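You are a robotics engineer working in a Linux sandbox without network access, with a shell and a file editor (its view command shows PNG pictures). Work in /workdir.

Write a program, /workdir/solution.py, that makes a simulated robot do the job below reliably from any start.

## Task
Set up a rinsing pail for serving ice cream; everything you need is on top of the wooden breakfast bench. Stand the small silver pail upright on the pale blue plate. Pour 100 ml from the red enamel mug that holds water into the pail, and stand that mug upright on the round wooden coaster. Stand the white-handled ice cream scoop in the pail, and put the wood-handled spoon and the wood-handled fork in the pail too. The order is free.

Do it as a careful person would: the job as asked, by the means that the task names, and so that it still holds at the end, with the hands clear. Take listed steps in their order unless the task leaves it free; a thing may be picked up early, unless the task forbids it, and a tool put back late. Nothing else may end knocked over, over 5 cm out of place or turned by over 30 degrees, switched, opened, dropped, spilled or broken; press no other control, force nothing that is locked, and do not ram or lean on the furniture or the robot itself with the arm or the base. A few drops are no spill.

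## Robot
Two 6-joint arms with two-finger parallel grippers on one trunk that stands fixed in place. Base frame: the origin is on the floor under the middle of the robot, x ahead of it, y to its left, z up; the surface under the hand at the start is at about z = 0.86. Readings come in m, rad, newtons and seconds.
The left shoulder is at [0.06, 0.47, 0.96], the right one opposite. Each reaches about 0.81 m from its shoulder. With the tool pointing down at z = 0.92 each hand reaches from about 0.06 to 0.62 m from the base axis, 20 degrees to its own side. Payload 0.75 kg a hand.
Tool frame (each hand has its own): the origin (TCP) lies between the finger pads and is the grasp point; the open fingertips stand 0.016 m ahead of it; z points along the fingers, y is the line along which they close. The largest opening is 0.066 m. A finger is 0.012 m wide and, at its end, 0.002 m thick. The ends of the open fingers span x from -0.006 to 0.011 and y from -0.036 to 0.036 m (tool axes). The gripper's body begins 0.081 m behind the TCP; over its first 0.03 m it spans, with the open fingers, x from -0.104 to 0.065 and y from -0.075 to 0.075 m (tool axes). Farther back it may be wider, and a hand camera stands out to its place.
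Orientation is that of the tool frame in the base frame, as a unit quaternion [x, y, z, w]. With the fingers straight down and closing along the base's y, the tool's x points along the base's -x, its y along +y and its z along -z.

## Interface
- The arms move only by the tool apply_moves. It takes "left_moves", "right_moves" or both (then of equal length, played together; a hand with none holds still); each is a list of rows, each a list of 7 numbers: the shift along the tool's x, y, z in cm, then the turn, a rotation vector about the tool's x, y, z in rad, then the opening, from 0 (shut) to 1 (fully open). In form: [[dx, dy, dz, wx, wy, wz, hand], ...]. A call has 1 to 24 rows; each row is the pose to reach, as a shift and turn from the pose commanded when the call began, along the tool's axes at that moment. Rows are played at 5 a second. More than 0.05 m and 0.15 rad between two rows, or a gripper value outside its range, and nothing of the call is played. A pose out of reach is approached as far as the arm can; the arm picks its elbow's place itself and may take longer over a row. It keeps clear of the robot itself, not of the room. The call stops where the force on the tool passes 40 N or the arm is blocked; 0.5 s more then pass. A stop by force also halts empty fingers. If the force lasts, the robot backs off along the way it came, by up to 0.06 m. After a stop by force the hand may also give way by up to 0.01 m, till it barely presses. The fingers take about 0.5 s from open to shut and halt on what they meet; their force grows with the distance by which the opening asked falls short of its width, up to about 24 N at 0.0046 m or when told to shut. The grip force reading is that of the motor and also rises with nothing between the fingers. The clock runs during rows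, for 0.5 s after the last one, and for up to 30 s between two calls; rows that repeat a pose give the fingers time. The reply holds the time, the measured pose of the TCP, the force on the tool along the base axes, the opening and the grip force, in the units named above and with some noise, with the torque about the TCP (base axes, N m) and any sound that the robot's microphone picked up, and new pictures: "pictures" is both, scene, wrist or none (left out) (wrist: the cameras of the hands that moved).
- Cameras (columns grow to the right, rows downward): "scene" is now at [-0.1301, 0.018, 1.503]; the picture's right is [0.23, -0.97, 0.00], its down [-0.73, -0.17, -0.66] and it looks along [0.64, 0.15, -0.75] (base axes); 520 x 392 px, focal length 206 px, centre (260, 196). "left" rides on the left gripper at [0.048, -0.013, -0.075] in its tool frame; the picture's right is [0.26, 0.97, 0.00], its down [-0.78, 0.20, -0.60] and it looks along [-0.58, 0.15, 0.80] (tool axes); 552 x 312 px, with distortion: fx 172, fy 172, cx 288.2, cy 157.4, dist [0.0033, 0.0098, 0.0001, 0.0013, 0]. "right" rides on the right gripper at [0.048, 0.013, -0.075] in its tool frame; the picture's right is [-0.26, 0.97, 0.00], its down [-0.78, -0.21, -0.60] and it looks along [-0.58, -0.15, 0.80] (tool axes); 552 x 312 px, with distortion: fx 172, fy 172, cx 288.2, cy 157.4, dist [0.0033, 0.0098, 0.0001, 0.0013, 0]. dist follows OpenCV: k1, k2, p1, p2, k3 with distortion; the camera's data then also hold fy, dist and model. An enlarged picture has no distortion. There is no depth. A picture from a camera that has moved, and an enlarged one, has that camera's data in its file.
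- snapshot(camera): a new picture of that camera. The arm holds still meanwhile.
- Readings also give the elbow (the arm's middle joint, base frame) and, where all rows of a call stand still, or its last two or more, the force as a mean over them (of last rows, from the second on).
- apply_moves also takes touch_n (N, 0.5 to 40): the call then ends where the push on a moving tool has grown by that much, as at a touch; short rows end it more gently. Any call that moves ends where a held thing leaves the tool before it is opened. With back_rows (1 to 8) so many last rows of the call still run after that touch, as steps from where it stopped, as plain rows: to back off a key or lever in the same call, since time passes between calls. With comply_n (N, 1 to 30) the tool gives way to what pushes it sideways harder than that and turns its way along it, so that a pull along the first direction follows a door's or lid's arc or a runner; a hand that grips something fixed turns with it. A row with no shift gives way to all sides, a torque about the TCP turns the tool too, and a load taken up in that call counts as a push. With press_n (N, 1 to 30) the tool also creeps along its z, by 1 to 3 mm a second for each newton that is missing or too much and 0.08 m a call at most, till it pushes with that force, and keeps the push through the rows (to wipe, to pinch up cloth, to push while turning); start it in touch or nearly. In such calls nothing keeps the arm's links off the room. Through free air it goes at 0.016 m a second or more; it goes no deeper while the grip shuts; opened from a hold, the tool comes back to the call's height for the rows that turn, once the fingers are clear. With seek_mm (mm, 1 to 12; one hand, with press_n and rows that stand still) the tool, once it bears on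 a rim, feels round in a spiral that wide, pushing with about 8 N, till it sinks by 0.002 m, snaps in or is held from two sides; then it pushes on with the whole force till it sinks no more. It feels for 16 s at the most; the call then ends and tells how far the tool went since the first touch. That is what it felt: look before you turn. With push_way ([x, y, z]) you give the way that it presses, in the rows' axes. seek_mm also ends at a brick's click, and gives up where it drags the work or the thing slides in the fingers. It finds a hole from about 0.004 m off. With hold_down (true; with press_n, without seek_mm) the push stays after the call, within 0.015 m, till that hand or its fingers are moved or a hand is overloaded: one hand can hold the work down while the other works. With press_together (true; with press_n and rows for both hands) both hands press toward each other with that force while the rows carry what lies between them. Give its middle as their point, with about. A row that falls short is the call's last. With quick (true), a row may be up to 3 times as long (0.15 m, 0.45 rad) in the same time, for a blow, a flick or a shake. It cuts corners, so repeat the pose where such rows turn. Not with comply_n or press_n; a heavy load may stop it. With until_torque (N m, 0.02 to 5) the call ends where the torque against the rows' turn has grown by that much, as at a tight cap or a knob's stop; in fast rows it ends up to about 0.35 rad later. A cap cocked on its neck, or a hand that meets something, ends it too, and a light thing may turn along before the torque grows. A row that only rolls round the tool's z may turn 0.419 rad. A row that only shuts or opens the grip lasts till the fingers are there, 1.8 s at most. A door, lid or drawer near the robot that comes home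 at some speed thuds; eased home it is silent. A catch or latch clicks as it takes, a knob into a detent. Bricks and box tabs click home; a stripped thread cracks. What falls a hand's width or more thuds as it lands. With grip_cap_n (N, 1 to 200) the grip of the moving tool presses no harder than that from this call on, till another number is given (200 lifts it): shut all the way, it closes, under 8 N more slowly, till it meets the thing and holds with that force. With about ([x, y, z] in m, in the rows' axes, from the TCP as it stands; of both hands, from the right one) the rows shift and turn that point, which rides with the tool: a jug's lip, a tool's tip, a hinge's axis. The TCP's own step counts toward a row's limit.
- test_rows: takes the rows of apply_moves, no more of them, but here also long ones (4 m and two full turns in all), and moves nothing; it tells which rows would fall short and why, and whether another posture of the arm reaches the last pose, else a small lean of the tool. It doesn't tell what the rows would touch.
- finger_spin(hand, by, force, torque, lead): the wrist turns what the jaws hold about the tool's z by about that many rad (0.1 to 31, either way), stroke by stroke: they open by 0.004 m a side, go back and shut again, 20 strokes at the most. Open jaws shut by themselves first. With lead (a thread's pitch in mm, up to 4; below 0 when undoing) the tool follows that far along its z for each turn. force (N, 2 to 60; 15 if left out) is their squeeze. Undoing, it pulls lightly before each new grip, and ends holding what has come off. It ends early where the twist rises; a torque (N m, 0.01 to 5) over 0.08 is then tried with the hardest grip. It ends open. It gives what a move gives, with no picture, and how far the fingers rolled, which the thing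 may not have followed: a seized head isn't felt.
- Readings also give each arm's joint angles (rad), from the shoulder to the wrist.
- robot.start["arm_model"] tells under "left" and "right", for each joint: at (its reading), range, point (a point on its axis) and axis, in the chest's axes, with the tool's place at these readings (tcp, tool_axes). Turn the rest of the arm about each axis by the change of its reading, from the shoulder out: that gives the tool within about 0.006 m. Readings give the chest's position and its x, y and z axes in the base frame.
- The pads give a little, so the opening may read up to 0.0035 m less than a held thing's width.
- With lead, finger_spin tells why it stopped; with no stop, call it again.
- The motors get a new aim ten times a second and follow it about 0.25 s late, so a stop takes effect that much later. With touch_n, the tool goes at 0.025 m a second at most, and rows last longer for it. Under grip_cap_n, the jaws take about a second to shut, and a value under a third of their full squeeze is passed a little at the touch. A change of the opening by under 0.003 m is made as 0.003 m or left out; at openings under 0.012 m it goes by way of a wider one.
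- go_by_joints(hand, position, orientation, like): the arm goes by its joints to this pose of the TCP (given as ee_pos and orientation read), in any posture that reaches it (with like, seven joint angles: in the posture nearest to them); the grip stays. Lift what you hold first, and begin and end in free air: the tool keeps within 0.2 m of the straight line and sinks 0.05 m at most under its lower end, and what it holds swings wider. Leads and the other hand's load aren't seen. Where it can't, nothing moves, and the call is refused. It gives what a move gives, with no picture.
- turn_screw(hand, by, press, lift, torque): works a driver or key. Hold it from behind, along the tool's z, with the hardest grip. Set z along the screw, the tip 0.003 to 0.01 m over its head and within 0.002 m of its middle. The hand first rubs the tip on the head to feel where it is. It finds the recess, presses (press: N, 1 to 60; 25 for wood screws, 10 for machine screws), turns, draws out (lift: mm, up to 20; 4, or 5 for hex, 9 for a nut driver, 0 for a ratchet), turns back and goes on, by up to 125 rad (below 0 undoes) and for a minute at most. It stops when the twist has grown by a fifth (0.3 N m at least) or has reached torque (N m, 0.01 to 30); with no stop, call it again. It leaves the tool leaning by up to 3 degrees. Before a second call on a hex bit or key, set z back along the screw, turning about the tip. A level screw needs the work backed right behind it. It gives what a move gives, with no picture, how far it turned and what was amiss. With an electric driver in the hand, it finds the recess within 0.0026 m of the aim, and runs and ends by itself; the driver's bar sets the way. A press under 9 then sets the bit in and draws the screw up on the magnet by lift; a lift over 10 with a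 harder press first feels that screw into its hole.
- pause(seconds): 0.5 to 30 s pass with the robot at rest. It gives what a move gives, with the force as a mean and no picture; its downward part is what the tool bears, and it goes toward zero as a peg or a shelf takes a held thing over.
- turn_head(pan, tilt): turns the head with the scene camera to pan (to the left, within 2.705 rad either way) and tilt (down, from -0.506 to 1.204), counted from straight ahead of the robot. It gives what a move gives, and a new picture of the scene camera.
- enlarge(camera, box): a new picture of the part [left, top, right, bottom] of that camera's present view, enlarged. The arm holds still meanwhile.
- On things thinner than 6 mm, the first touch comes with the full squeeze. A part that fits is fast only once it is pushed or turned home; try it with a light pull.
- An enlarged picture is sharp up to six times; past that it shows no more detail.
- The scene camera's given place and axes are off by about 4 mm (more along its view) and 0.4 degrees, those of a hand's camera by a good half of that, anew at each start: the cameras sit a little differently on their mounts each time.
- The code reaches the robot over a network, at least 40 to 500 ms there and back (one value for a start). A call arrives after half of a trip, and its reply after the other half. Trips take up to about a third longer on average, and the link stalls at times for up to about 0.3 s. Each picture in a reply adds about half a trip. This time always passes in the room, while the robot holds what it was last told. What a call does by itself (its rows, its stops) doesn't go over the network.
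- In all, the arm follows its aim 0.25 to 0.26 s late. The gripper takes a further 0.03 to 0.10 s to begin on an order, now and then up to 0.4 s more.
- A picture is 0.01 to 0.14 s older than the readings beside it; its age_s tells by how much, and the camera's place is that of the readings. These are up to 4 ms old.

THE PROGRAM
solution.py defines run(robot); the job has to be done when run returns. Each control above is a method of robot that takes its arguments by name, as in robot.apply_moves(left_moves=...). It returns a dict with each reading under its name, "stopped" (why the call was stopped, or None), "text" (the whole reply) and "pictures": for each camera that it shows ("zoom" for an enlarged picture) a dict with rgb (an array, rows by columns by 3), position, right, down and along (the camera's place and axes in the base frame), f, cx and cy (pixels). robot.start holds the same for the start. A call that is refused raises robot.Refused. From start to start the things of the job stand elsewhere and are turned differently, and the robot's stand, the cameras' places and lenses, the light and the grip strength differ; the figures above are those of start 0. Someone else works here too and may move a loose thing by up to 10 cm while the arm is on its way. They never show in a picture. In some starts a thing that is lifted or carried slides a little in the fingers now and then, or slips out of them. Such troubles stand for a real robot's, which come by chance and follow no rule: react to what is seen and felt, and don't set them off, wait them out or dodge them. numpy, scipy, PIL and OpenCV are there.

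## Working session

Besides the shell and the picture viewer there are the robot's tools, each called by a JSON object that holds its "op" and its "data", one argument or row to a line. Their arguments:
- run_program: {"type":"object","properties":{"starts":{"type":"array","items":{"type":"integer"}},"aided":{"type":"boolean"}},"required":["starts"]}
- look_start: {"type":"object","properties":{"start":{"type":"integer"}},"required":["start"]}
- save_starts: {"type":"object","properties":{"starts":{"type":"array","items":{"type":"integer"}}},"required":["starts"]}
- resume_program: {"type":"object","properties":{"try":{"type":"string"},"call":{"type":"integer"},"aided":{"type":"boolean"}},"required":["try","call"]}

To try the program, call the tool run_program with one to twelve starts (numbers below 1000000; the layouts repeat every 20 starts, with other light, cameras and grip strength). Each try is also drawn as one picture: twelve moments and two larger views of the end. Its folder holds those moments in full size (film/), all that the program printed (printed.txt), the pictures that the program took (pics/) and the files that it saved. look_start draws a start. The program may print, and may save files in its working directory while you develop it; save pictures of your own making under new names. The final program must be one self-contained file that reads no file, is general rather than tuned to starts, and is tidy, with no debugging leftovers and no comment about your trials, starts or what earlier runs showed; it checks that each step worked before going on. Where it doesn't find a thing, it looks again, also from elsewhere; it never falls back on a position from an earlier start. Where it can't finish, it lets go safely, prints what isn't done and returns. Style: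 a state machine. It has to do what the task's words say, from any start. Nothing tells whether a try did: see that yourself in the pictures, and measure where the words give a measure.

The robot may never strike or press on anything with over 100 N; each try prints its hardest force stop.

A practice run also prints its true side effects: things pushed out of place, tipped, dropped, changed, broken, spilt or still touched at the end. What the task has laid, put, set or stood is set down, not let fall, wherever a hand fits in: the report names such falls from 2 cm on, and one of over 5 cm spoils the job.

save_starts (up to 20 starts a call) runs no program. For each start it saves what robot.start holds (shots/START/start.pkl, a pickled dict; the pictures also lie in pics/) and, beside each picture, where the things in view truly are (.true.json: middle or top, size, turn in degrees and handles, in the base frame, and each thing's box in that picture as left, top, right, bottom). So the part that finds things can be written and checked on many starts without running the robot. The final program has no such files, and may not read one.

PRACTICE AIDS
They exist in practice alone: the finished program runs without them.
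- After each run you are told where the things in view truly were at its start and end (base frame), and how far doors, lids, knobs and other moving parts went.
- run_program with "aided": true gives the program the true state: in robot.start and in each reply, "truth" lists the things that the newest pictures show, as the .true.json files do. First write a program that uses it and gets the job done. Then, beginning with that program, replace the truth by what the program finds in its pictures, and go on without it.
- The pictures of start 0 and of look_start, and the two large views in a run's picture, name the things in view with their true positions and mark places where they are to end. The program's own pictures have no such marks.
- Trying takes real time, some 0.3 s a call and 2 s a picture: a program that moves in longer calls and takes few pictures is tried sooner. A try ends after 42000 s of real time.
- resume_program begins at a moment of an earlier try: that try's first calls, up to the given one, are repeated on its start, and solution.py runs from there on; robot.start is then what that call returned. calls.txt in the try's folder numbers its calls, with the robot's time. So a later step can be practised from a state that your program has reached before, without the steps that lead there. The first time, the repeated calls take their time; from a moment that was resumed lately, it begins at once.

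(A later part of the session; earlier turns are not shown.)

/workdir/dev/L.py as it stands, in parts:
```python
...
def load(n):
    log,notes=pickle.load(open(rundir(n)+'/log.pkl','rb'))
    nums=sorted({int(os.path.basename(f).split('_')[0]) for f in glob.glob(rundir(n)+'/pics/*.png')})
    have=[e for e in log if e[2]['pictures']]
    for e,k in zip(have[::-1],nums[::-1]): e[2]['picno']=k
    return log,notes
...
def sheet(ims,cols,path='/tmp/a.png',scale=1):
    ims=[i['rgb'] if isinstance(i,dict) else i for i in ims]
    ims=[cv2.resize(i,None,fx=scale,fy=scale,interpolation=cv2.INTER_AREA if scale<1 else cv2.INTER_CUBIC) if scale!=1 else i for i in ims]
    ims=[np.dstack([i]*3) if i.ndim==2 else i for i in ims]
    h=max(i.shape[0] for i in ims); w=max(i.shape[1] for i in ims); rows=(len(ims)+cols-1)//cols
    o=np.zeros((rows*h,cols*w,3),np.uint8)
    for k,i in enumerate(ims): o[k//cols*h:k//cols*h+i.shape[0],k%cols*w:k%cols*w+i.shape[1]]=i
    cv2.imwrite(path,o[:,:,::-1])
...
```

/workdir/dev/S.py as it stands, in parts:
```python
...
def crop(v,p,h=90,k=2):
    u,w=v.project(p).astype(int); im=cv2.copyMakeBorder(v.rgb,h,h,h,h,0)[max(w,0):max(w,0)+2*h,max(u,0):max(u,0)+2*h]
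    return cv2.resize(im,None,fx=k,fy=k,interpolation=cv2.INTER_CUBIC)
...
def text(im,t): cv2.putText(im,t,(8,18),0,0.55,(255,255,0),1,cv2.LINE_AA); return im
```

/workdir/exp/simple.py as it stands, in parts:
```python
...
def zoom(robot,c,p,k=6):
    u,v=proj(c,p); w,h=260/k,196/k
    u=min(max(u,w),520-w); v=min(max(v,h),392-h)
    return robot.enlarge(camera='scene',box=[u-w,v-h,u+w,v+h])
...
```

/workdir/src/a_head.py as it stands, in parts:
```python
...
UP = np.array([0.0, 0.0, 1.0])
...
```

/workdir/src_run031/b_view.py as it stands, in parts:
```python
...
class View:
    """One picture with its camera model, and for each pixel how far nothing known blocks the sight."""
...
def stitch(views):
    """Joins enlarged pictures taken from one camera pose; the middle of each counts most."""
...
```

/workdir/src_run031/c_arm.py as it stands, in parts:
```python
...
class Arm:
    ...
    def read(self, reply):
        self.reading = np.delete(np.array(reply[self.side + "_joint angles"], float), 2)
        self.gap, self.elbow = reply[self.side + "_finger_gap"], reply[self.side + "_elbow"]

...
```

{"op": "run_program", "data": {
  "starts": [2000,2001,2002,2003,2004,2005,2006,2007,2008,2009]
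}}

```text
start 2000: the program ran to its end; ended at 537 s after 242 calls; force stops 0; side effects: none; picture: runs/033_start2000/film.png
truly, at the start (base frame, m): ice pail middle [0.43, -0.03, 0.91], turned 90.0 degrees; dessert plate middle [0.39, 0.15, 0.866], turned 90.0 degrees; enamel camping mug middle [0.422, 0.351, 0.897], turned 81.0 degrees; birch coaster middle [0.424, 0.48, 0.864], turned 97.0 degrees; ice cream scoop middle [0.29, 0.451, 0.873], turned -113.0 degrees; wood-handled spoon middle [0.294, -0.073, 0.864], turned 62.0 degrees; wood-handled fork middle [0.33, -0.209, 0.864], turned 77.0 degrees; enamel water jug middle [0.573, -0.43, 0.945], turned -150.0 degrees; batter jug middle [0.583, -0.668, 0.92], turned -110.0 degrees; halved orange middle [0.558, 0.205, 0.892], turned 170.0 degrees; halved orange middle [0.558, 0.295, 0.892], turned -150.0 degrees; ground coffee jar middle [0.57, -0.23, 0.903], turned -90.0 degrees
truly, at the end (base frame, m): ice pail middle [0.386, 0.135, 0.923], turned 65.0 degrees; dessert plate middle [0.39, 0.15, 0.866], turned 90.0 degrees; enamel camping mug middle [0.429, 0.473, 0.906], turned -55.0 degrees; birch coaster middle [0.424, 0.48, 0.864], turned 97.0 degrees; ice cream scoop middle [0.407, 0.155, 0.948], turned -103.0 degrees; wood-handled spoon middle [0.372, 0.132, 0.935], turned 134.0 degrees; wood-handled fork middle [0.388, 0.113, 0.943], turned 18.0 degrees
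truly, parts that move: breakfast bench third top drawer slides from 0 (shut) to 710 (open) mm: 0 at the start, 0 to 0 on the way, 0 at the end; coffee mill crank turns from 0 (shut) to 360 (open) degrees: 0 at the start, 0 to 0 on the way, 0 at the end
The rinsing pail is set up, with about 100 ml of water.

start 2001: the program ran to its end; ended at 478 s after 242 calls; force stops 0; side effects: none; picture: runs/033_start2001/film.png
truly, at the start (base frame, m): ice pail middle [0.43, -0.03, 0.91], turned 90.0 degrees; dessert plate middle [0.39, 0.15, 0.866], turned 90.0 degrees; enamel camping mug middle [0.432, 0.324, 0.897], turned 81.0 degrees; birch coaster middle [0.406, 0.467, 0.864], turned 92.0 degrees; ice cream scoop middle [0.277, 0.41, 0.873], turned 85.0 degrees; wood-handled spoon middle [0.305, -0.223, 0.864], turned -106.0 degrees; wood-handled fork middle [0.336, -0.095, 0.864], turned 90.0 degrees; enamel water jug middle [0.573, -0.43, 0.945], turned -150.0 degrees; batter jug middle [0.583, -0.668, 0.92], turned -110.0 degrees; halved orange middle [0.558, 0.205, 0.892], turned 170.0 degrees; halved orange middle [0.558, 0.295, 0.892], turned -150.0 degrees; ground coffee jar middle [0.57, -0.23, 0.903], turned -90.0 degrees
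truly, at the end (base frame, m): ice pail middle [0.39, 0.149, 0.923], turned 121.0 degrees; dessert plate middle [0.39, 0.15, 0.866], turned 90.0 degrees; enamel camping mug middle [0.391, 0.46, 0.906], turned -164.0 degrees; birch coaster middle [0.406, 0.467, 0.864], turned 92.0 degrees; ice cream scoop middle [0.399, 0.165, 0.948], turned -100.0 degrees; wood-handled spoon middle [0.378, 0.142, 0.936], turned 162.0 degrees; wood-handled fork middle [0.383, 0.117, 0.946], turned -158.0 degrees
truly, parts that move: breakfast bench third top drawer slides from 0 (shut) to 710 (open) mm: 0 at the start, 0 to 0 on the way, 0 at the end; coffee mill crank turns from 0 (shut) to 360 (open) degrees: 0 at the start, 0 to 0 on the way, 0 at the end; coffee brewer switch turns from 0 (shut) to 50 (open) degrees: -0 at the start, -0 to -0 on the way, -0 at the end
The rinsing pail is set up, with about 100 ml of water.

start 2002: the program ran to its end; ended at 542 s after 274 calls; force stops 0; side effects: none; picture: runs/033_start2002/film.png
truly, at the start (base frame, m): ice pail middle [0.43, 0.02, 0.91], turned 90.0 degrees; dessert plate middle [0.39, 0.2, 0.866], turned 90.0 degrees; enamel camping mug middle [0.4, 0.394, 0.897], turned 102.0 degrees; birch coaster middle [0.368, 0.621, 0.864], turned 27.0 degrees; ice cream scoop middle [0.271, 0.45, 0.873], turned 95.0 degrees; wood-handled spoon middle [0.322, -0.143, 0.864], turned 83.0 degrees; wood-handled fork middle [0.336, -0.045, 0.864], turned 90.0 degrees; enamel water jug middle [0.573, -0.38, 0.945], turned -150.0 degrees; batter jug middle [0.583, -0.618, 0.92], turned -110.0 degrees; halved orange middle [0.558, 0.345, 0.892], turned -150.0 degrees; halved orange middle [0.558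, 0.255, 0.892], turned 170.0 degrees; walnut middle [0.538, 0.482, 0.881], turned 130.0 degrees; walnut middle [0.568, 0.466, 0.881], turned -20.0 degrees
truly, at the end (base frame, m): ice pail middle [0.383, 0.193, 0.923], turned 68.0 degrees; dessert plate middle [0.39, 0.2, 0.866], turned 90.0 degrees; enamel camping mug middle [0.364, 0.638, 0.906], turned 105.0 degrees; birch coaster middle [0.368, 0.621, 0.864], turned 27.0 degrees; ice cream scoop middle [0.407, 0.221, 0.952], turned -85.0 degrees; wood-handled spoon middle [0.379, 0.172, 0.936], turned 54.0 degrees; wood-handled fork middle [0.4, 0.178, 0.942], turned -147.0 degrees
truly, parts that move: breakfast bench third top drawer slides from 0 (shut) to 710 (open) mm: 0 at the start, 0 to 0 on the way, 0 at the end; coffee mill crank turns from 0 (shut) to 360 (open) degrees: 0 at the start, 0 to 0 on the way, 0 at the end; coffee brewer switch turns from 0 (shut) to 50 (open) degrees: -0 at the start, -0 to -0 on the way, -0 at the end
Setback in take: stopped in row 5 (left hand): the held thing left the tool; the commanded pose is now the measured one
Setback in carry: the fork has met something in the pail
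The rinsing pail is set up, with about 100 ml of water.

start 2003: the program ran to its end; ended at 527 s after 274 calls; force stops 0; side effects: none; picture: runs/033_start2003/film.png
truly, at the start (base frame, m): ice pail middle [0.43, -0.08, 0.91], turned 90.0 degrees; dessert plate middle [0.39, 0.1, 0.866], turned 90.0 degrees; enamel camping mug middle [0.43, 0.298, 0.897], turned 90.0 degrees; birch coaster middle [0.434, 0.498, 0.864], turned -70.0 degrees; ice cream scoop middle [0.298, 0.314, 0.873], turned 108.0 degrees; wood-handled spoon middle [0.301, -0.308, 0.864], turned 154.0 degrees; wood-handled fork middle [0.336, -0.145, 0.864], turned 90.0 degrees; enamel water jug middle [0.573, -0.48, 0.945], turned -150.0 degrees; halved orange middle [0.558, 0.155, 0.892], turned 170.0 degrees; ground coffee jar middle [0.57, -0.28, 0.903], turned -90.0 degrees; halved orange middle [0.558, 0.245, 0.892], turned -150.0 degrees; stoneware mug middle [0.561, -0.025, 0.905], turned -120.0 degrees; batter jug middle [0.583, -0.718, 0.92], turned -110.0 degrees
truly, at the end (base frame, m): ice pail middle [0.402, 0.098, 0.923], turned 108.0 degrees; dessert plate middle [0.39, 0.1, 0.866], turned 90.0 degrees; enamel camping mug middle [0.429, 0.514, 0.906], turned 104.0 degrees; birch coaster middle [0.434, 0.498, 0.864], turned -70.0 degrees; ice cream scoop middle [0.419, 0.12, 0.948], turned -93.0 degrees; wood-handled spoon middle [0.397, 0.087, 0.935], turned -177.0 degrees; wood-handled fork middle [0.41, 0.07, 0.947], turned 41.0 degrees
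truly, parts that move: breakfast bench third top drawer slides from 0 (shut) to 710 (open) mm: 0 at the start, 0 to 0 on the way, 0 at the end
Setback in take: stopped in row 5 (left hand): the held thing left the tool; the commanded pose is now the measured one
Setback in approach: the scoop has been moved
The rinsing pail is set up, with about 99 ml of water.

start 2004: the program ran to its end; ended at 455 s after 239 calls; force stops 0; side effects: none; picture: runs/033_start2004/film.png
truly, at the start (base frame, m): ice pail middle [0.38, 0.02, 0.91], turned 90.0 degrees; dessert plate middle [0.34, 0.2, 0.866], turned 90.0 degrees; enamel camping mug middle [0.368, 0.408, 0.897], turned -64.0 degrees; birch coaster middle [0.361, 0.622, 0.864], turned 75.0 degrees; ice cream scoop middle [0.255, 0.466, 0.873], turned -86.0 degrees; wood-handled spoon middle [0.218, 0.002, 0.864], turned 2.0 degrees; wood-handled fork middle [0.271, -0.147, 0.864], turned -82.0 degrees; enamel water jug middle [0.523, -0.38, 0.945], turned -150.0 degrees; halved orange middle [0.508, 0.345, 0.892], turned -150.0 degrees; halved orange middle [0.508, 0.255, 0.892], turned 170.0 degrees; walnut middle [0.488, 0.482, 0.881], turned 130.0 degrees; batter jug middle [0.533, -0.618, 0.92], turned -110.0 degrees; walnut middle [0.518, 0.466, 0.881], turned -20.0 degrees; walnut middle [0.516, 0.501, 0.881], turned 80.0 degrees; small cutting board middle [0.55, 0.3, 0.867], turned 90.0 degrees; walnut middle [0.549, 0.483, 0.881], turned -170.0 degrees
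truly, at the end (base frame, m): ice pail middle [0.34, 0.199, 0.923], turned 120.0 degrees; dessert plate middle [0.34, 0.2, 0.866], turned 90.0 degrees; enamel camping mug middle [0.365, 0.606, 0.906], turned -75.0 degrees; birch coaster middle [0.361, 0.622, 0.864], turned 75.0 degrees; ice cream scoop middle [0.362, 0.213, 0.946], turned -120.0 degrees; wood-handled spoon middle [0.321, 0.19, 0.938], turned 177.0 degrees; wood-handled fork middle [0.344, 0.174, 0.943], turned -159.0 degrees
truly, parts that move: waffle iron switch turns from 0 (shut) to 50 (open) degrees: -0 at the start, -0 to -0 on the way, -0 at the end; coffee brewer switch turns from 0 (shut) to 50 (open) degrees: -0 at the start, -0 to -0 on the way, -0 at the end; breakfast bench third top drawer slides from 0 (shut) to 710 (open) mm: 0 at the start, 0 to 0 on the way, 0 at the end; waffle iron lid turns from 0 (shut) to 100 (open) degrees: -0 at the start, -0 to -0 on the way, -0 at the end
The rinsing pail is set up, with about 101 ml of water.

start 2005: the program ran to its end; ended at 470 s after 243 calls; force stops 0; side effects: none; picture: runs/033_start2005/film.png
truly, at the start (base frame, m): ice pail middle [0.43, -0.03, 0.91], turned 90.0 degrees; dessert plate middle [0.39, 0.15, 0.866], turned 90.0 degrees; enamel camping mug middle [0.446, 0.354, 0.897], turned 88.0 degrees; birch coaster middle [0.42, 0.568, 0.864], turned -40.0 degrees; ice cream scoop middle [0.287, 0.386, 0.873], turned 88.0 degrees; wood-handled spoon middle [0.287, -0.254, 0.864], turned 45.0 degrees; wood-handled fork middle [0.345, -0.147, 0.864], turned -86.0 degrees; enamel water jug middle [0.573, -0.43, 0.945], turned -150.0 degrees; halved orange middle [0.558, 0.295, 0.892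], turned -150.0 degrees; halved orange middle [0.558, 0.205, 0.892], turned 170.0 degrees; walnut middle [0.538, 0.432, 0.881], turned 130.0 degrees; batter jug middle [0.583, -0.668, 0.92], turned -110.0 degrees; walnut middle [0.568, 0.416, 0.881], turned -20.0 degrees; walnut middle [0.566, 0.451, 0.881], turned 80.0 degrees; small cutting board middle [0.6, 0.25, 0.867], turned 90.0 degrees; ground coffee jar middle [0.57, -0.23, 0.903], turned -90.0 degrees
truly, at the end (base frame, m): ice pail middle [0.393, 0.145, 0.923], turned 74.0 degrees; dessert plate middle [0.39, 0.15, 0.866], turned 90.0 degrees; enamel camping mug middle [0.405, 0.563, 0.906], turned -165.0 degrees; birch coaster middle [0.42, 0.568, 0.864], turned -40.0 degrees; ice cream scoop middle [0.415, 0.164, 0.949], turned -105.0 degrees; wood-handled spoon middle [0.379, 0.13, 0.938], turned -160.0 degrees; wood-handled fork middle [0.398, 0.121, 0.942], turned -150.0 degrees
truly, parts that move: breakfast bench third top drawer slides from 0 (shut) to 710 (open) mm: 0 at the start, 0 to 0 on the way, 0 at the end
The rinsing pail is set up, with about 99 ml of water.

start 2006: the program ran to its end; ended at 873 s after 474 calls; force stops 1, the hardest at 50 N; side effects: none; picture: runs/033_start2006/film.png
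truly, at the start (base frame, m): ice pail middle [0.38, -0.03, 0.91], turned 90.0 degrees; dessert plate middle [0.34, 0.15, 0.866], turned 90.0 degrees; enamel camping mug middle [0.38, 0.348, 0.897], turned 90.0 degrees; birch coaster middle [0.366, 0.56, 0.864], turned 135.0 degrees; ice cream scoop middle [0.226, 0.415, 0.873], turned 77.0 degrees; wood-handled spoon middle [0.244, -0.21, 0.864], turned -71.0 degrees; wood-handled fork middle [0.286, -0.095, 0.864], turned 90.0 degrees; enamel water jug middle [0.523, -0.43, 0.945], turned -150.0 degrees; halved orange middle [0.508, 0.295, 0.892], turned -150.0 degrees; halved orange middle [0.508, 0.205, 0.892], turned 170.0 degrees; walnut middle [0.488, 0.432, 0.881], turned 130.0 degrees; walnut middle [0.518, 0.416, 0.881], turned -20.0 degrees; batter jug middle [0.533, -0.668, 0.92], turned -110.0 degrees; walnut middle [0.516, 0.451, 0.881], turned 80.0 degrees; small cutting board middle [0.55, 0.25, 0.867], turned 90.0 degrees; walnut middle [0.549, 0.433, 0.881], turned -170.0 degrees
truly, at the end (base frame, m): ice pail middle [0.335, 0.144, 0.923], turned 66.0 degrees; dessert plate middle [0.34, 0.15, 0.866], turned 90.0 degrees; enamel camping mug middle [0.348, 0.55, 0.906], turned -145.0 degrees; birch coaster middle [0.366, 0.56, 0.864], turned 135.0 degrees; ice cream scoop middle [0.35, 0.16, 0.949], turned -103.0 degrees; wood-handled spoon middle [0.327, 0.133, 0.956], turned 38.0 degrees; wood-handled fork middle [0.319, 0.125, 0.943], turned 158.0 degrees
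truly, parts that move: coffee mill crank turns from 0 (shut) to 360 (open) degrees: 0 at the start, 0 to 0 on the way, 0 at the end; breakfast bench third top drawer slides from 0 (shut) to 710 (open) mm: 0 at the start, 0 to 0 on the way, 0 at the end; waffle iron switch turns from 0 (shut) to 50 (open) degrees: -0 at the start, -0 to -0 on the way, -0 at the end
Setback in take: the left hand is losing its hold
Setback in put_back: stopped in row 1 (left hand): the held thing left the tool; the commanded pose is now the measured one
Setback in take: stopped in row 5 (right hand): the held thing left the tool; the commanded pose is now the measured one
Setback in take: stopped in row 5 (right hand): the held thing left the tool; the commanded pose is now the measured one
Setback in take: stopped in row 5 (right hand): the held thing left the tool; the commanded pose is now the measured one
Setback in take: stopped in row 1 (right hand): the force on the tool passed its limit at 50 N (the readings are from after the stop); the commanded pose is now the measured one
Setback in carry: stopped in row 6 (right hand): the held thing left the tool; the commanded pose is now the measured one
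The rinsing pail is set up, with about 96 ml of water.

start 2007: the program ran to its end; ended at 443 s after 246 calls; force stops 0; side effects: none; picture: runs/033_start2007/film.png
truly, at the start (base frame, m): ice pail middle [0.38, -0.03, 0.91], turned 90.0 degrees; dessert plate middle [0.34, 0.15, 0.866], turned 90.0 degrees; enamel camping mug middle [0.379, 0.352, 0.897], turned -65.0 degrees; birch coaster middle [0.315, 0.54, 0.864], turned 115.0 degrees; ice cream scoop middle [0.26, 0.36, 0.873], turned 90.0 degrees; wood-handled spoon middle [0.236, -0.215, 0.864], turned -139.0 degrees; wood-handled fork middle [0.286, -0.095, 0.864], turned 90.0 degrees; enamel water jug middle [0.523, -0.43, 0.945], turned -150.0 degrees; halved orange middle [0.508, 0.295, 0.892], turned -150.0 degrees; walnut middle [0.488, 0.432, 0.881], turned 130.0 degrees; halved orange middle [0.508, 0.205, 0.892], turned 170.0 degrees; walnut middle [0.518, 0.416, 0.881], turned -20.0 degrees; walnut middle [0.516, 0.451, 0.881], turned 80.0 degrees; walnut middle [0.549, 0.433, 0.881], turned -170.0 degrees; small cutting board middle [0.55, 0.25, 0.867], turned 90.0 degrees; halved orange middle [0.593, 0.295, 0.892], turned 130.0 degrees
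truly, at the end (base frame, m): ice pail middle [0.335, 0.143, 0.923], turned 69.0 degrees; dessert plate middle [0.34, 0.15, 0.866], turned 90.0 degrees; enamel camping mug middle [0.332, 0.546, 0.906], turned 20.0 degrees; birch coaster middle [0.315, 0.54, 0.864], turned 115.0 degrees; ice cream scoop middle [0.355, 0.165, 0.949], turned -94.0 degrees; wood-handled spoon middle [0.314, 0.126, 0.94], turned -150.0 degrees; wood-handled fork middle [0.335, 0.122, 0.943], turned 2.0 degrees
truly, parts that move: breakfast bench third top drawer slides from 0 (shut) to 710 (open) mm: 0 at the start, 0 to 0 on the way, 0 at the end; coffee mill crank turns from 0 (shut) to 360 (open) degrees: 0 at the start, 0 to 0 on the way, 0 at the end; waffle iron switch turns from 0 (shut) to 50 (open) degrees: -0 at the start, -0 to -0 on the way, -0 at the end
The rinsing pail is set up, with about 101 ml of water.

start 2008: the program ran to its end; ended at 697 s after 376 calls; force stops 0; side effects: none; picture: runs/033_start2008/film.png
truly, at the start (base frame, m): ice pail middle [0.48, 0.02, 0.91], turned 90.0 degrees; dessert plate middle [0.44, 0.2, 0.866], turned 90.0 degrees; enamel camping mug middle [0.48, 0.398, 0.897], turned 90.0 degrees; birch coaster middle [0.396, 0.575, 0.864], turned 107.0 degrees; ice cream scoop middle [0.36, 0.41, 0.873], turned 90.0 degrees; wood-handled spoon middle [0.343, -0.149, 0.864], turned 122.0 degrees; wood-handled fork middle [0.386, -0.045, 0.864], turned 90.0 degrees; enamel water jug middle [0.623, -0.38, 0.945], turned -150.0 degrees; halved orange middle [0.608, 0.345, 0.892], turned -150.0 degrees; halved orange middle [0.608, 0.255, 0.892], turned 170.0 degrees; batter jug middle [0.633, -0.618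, 0.92], turned -110.0 degrees
truly, at the end (base frame, m): ice pail middle [0.442, 0.198, 0.923], turned 120.0 degrees; dessert plate middle [0.44, 0.2, 0.866], turned 90.0 degrees; enamel camping mug middle [0.396, 0.591, 0.906], turned 90.0 degrees; birch coaster middle [0.396, 0.575, 0.864], turned 106.0 degrees; ice cream scoop middle [0.472, 0.216, 0.951], turned -103.0 degrees; wood-handled spoon middle [0.43, 0.183, 0.936], turned 24.0 degrees; wood-handled fork middle [0.449, 0.174, 0.943], turned -172.0 degrees
truly, parts that move: breakfast bench third top drawer slides from 0 (shut) to 710 (open) mm: 0 at the start, 0 to 0 on the way, 0 at the end
Setback in take: stopped in row 5 (right hand): the held thing left the tool; the commanded pose is now the measured one
The rinsing pail is set up, with about 99 ml of water.

start 2009: the program ran to its end; ended at 412 s after 235 calls; force stops 0; side effects: none; picture: runs/033_start2009/film.png
truly, at the start (base frame, m): ice pail middle [0.38, 0.02, 0.91], turned 90.0 degrees; dessert plate middle [0.34, 0.2, 0.866], turned 90.0 degrees; enamel camping mug middle [0.35, 0.363, 0.897], turned -176.0 degrees; birch coaster middle [0.38, 0.492, 0.864], turned 90.0 degrees; ice cream scoop middle [0.277, 0.529, 0.873], turned -78.0 degrees; wood-handled spoon middle [0.243, 0.048, 0.864], turned -92.0 degrees; wood-handled fork middle [0.283, -0.111, 0.864], turned 115.0 degrees; enamel water jug middle [0.523, -0.38, 0.945], turned -150.0 degrees; halved orange middle [0.508, 0.345, 0.892], turned -150.0 degrees; batter jug middle [0.533, -0.618, 0.92], turned -110.0 degrees; halved orange middle [0.508, 0.255, 0.892], turned 170.0 degrees; walnut middle [0.488, 0.482, 0.881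], turned 130.0 degrees; walnut middle [0.518, 0.466, 0.881], turned -20.0 degrees; small cutting board middle [0.55, 0.3, 0.867], turned 90.0 degrees; walnut middle [0.516, 0.501, 0.881], turned 80.0 degrees; halved orange middle [0.593, 0.345, 0.892], turned 130.0 degrees
truly, at the end (base frame, m): ice pail middle [0.344, 0.2, 0.923], turned 79.0 degrees; dessert plate middle [0.34, 0.2, 0.866], turned 90.0 degrees; enamel camping mug middle [0.371, 0.503, 0.906], turned 120.0 degrees; birch coaster middle [0.38, 0.492, 0.864], turned 90.0 degrees; ice cream scoop middle [0.359, 0.215, 0.946], turned -117.0 degrees; wood-handled spoon middle [0.335, 0.188, 0.939], turned 14.0 degrees; wood-handled fork middle [0.337, 0.17, 0.946], turned -159.0 degrees
truly, parts that move: breakfast bench third top drawer slides from 0 (shut) to 710 (open) mm: 0 at the start, 0 to 0 on the way, 0 at the end
The rinsing pail is set up, with about 98 ml of water.
```

```bash
cd /workdir && cp solution.py /workdir/solution_run033.py.txt; ls runs/033_start2006 runs/033_start2006/film; grep -n -i "stop\|left the" runs/033_start2006/calls.txt | head -20; sed -n 1,5p runs/033_start2006/calls.txt
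```

```text
runs/033_start2006:
calls.txt
film
film.png
pics
printed.txt
solution.py

runs/033_start2006/film:
00_0s.png
01_32s.png
02_59s.png
03_100s.png
04_147s.png
05_206s.png
06_258s.png
07_374s.png
08_518s.png
09_707s.png
10_786s.png
11_873s.png
1 3.0 s go_by_joints
2 5.3 s go_by_joints
3 6.4 s turn_head
4 6.5 s enlarge
5 6.7 s enlarge
```

View /workdir/runs/033_start2006/film.png

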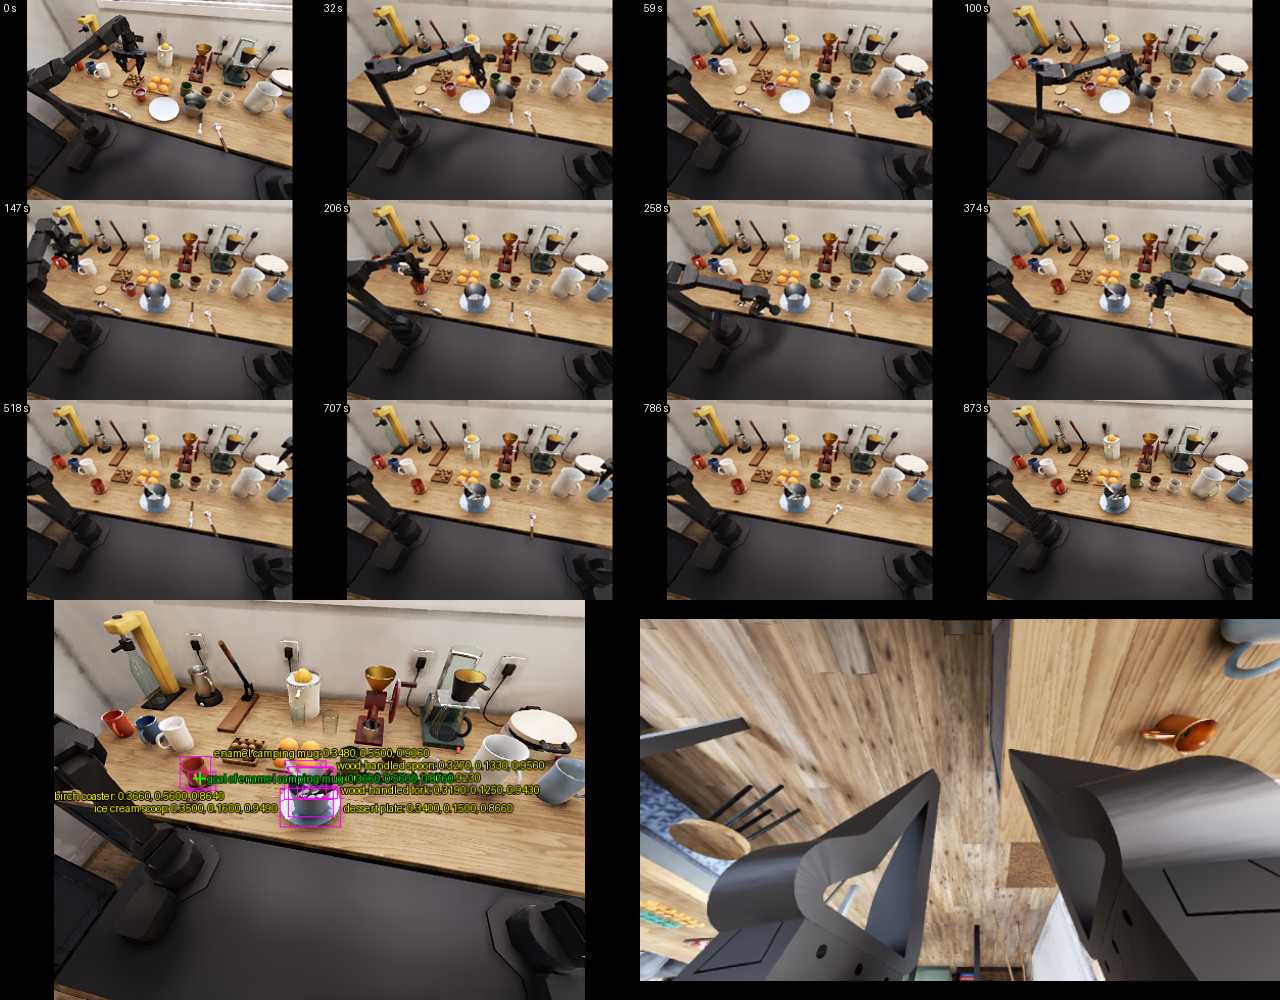

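```bash
cd /workdir && ls runs/033_start2006/pics | tail -12; cat runs/033_start2006/pics/$(ls runs/033_start2006/pics | grep json | tail -1); cat > dev/end.py <<'E'
# usage: end.py RUNS : last sharp scene pictures of mug and pail (needs no log)
exec(open('/workdir/dev/S.py').read())
def load_pic(f):
    d=json.load(open(f[:-4]+'.json')); d['rgb']=cv2.imread(f)[:,:,::-1].copy(); return d
if __name__=='__main__':
  ims=[]
  for d in [d for p in sys.argv[1:] for d in sorted(glob.glob('/workdir/runs/%s*'%p))]:
    F=[f for f in sorted(glob.glob(d+'/pics/*zoom.png')) if abs(json.load(open(f[:-4]+'.json'))['f']-760)<8][-4:]
    v=stitch([View(load_pic(f)) for f in F]); lay=int(d.split('start')[1])%20
    T={o['name']:np.array(o['centre']) for o in json.load(open('/workdir/shots/%d/pics/000_scene.true.json'%lay))['things']}
    im=np.hstack([crop(v,T['birch coaster']+.03*UP,125,1.5)[:,80:-80],crop(v,T['dessert plate']+.07*UP,125,1.5)[:,15:-15]]); ims.append(text(np.ascontiguousarray(im),os.path.basename(d)))
  sheet(ims,3)
E
python3 dev/end.py 033
```

```text
504_left.json
504_left.png
514_zoom.json
514_zoom.png
523_zoom.json
523_zoom.png
524_zoom.json
524_zoom.png
525_zoom.json
525_zoom.png
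526_zoom.json
526_zoom.png
{"position": [-0.1322, 0.0151, 1.4991], "right": [0.1989, -0.98, 0.0], "down": [-0.7674, -0.1558, -0.622], "along": [0.6096, 0.1237, -0.783], "f": 759.8, "cx": -245.2, "cy": 132.6, "age_s": 0.04}
```

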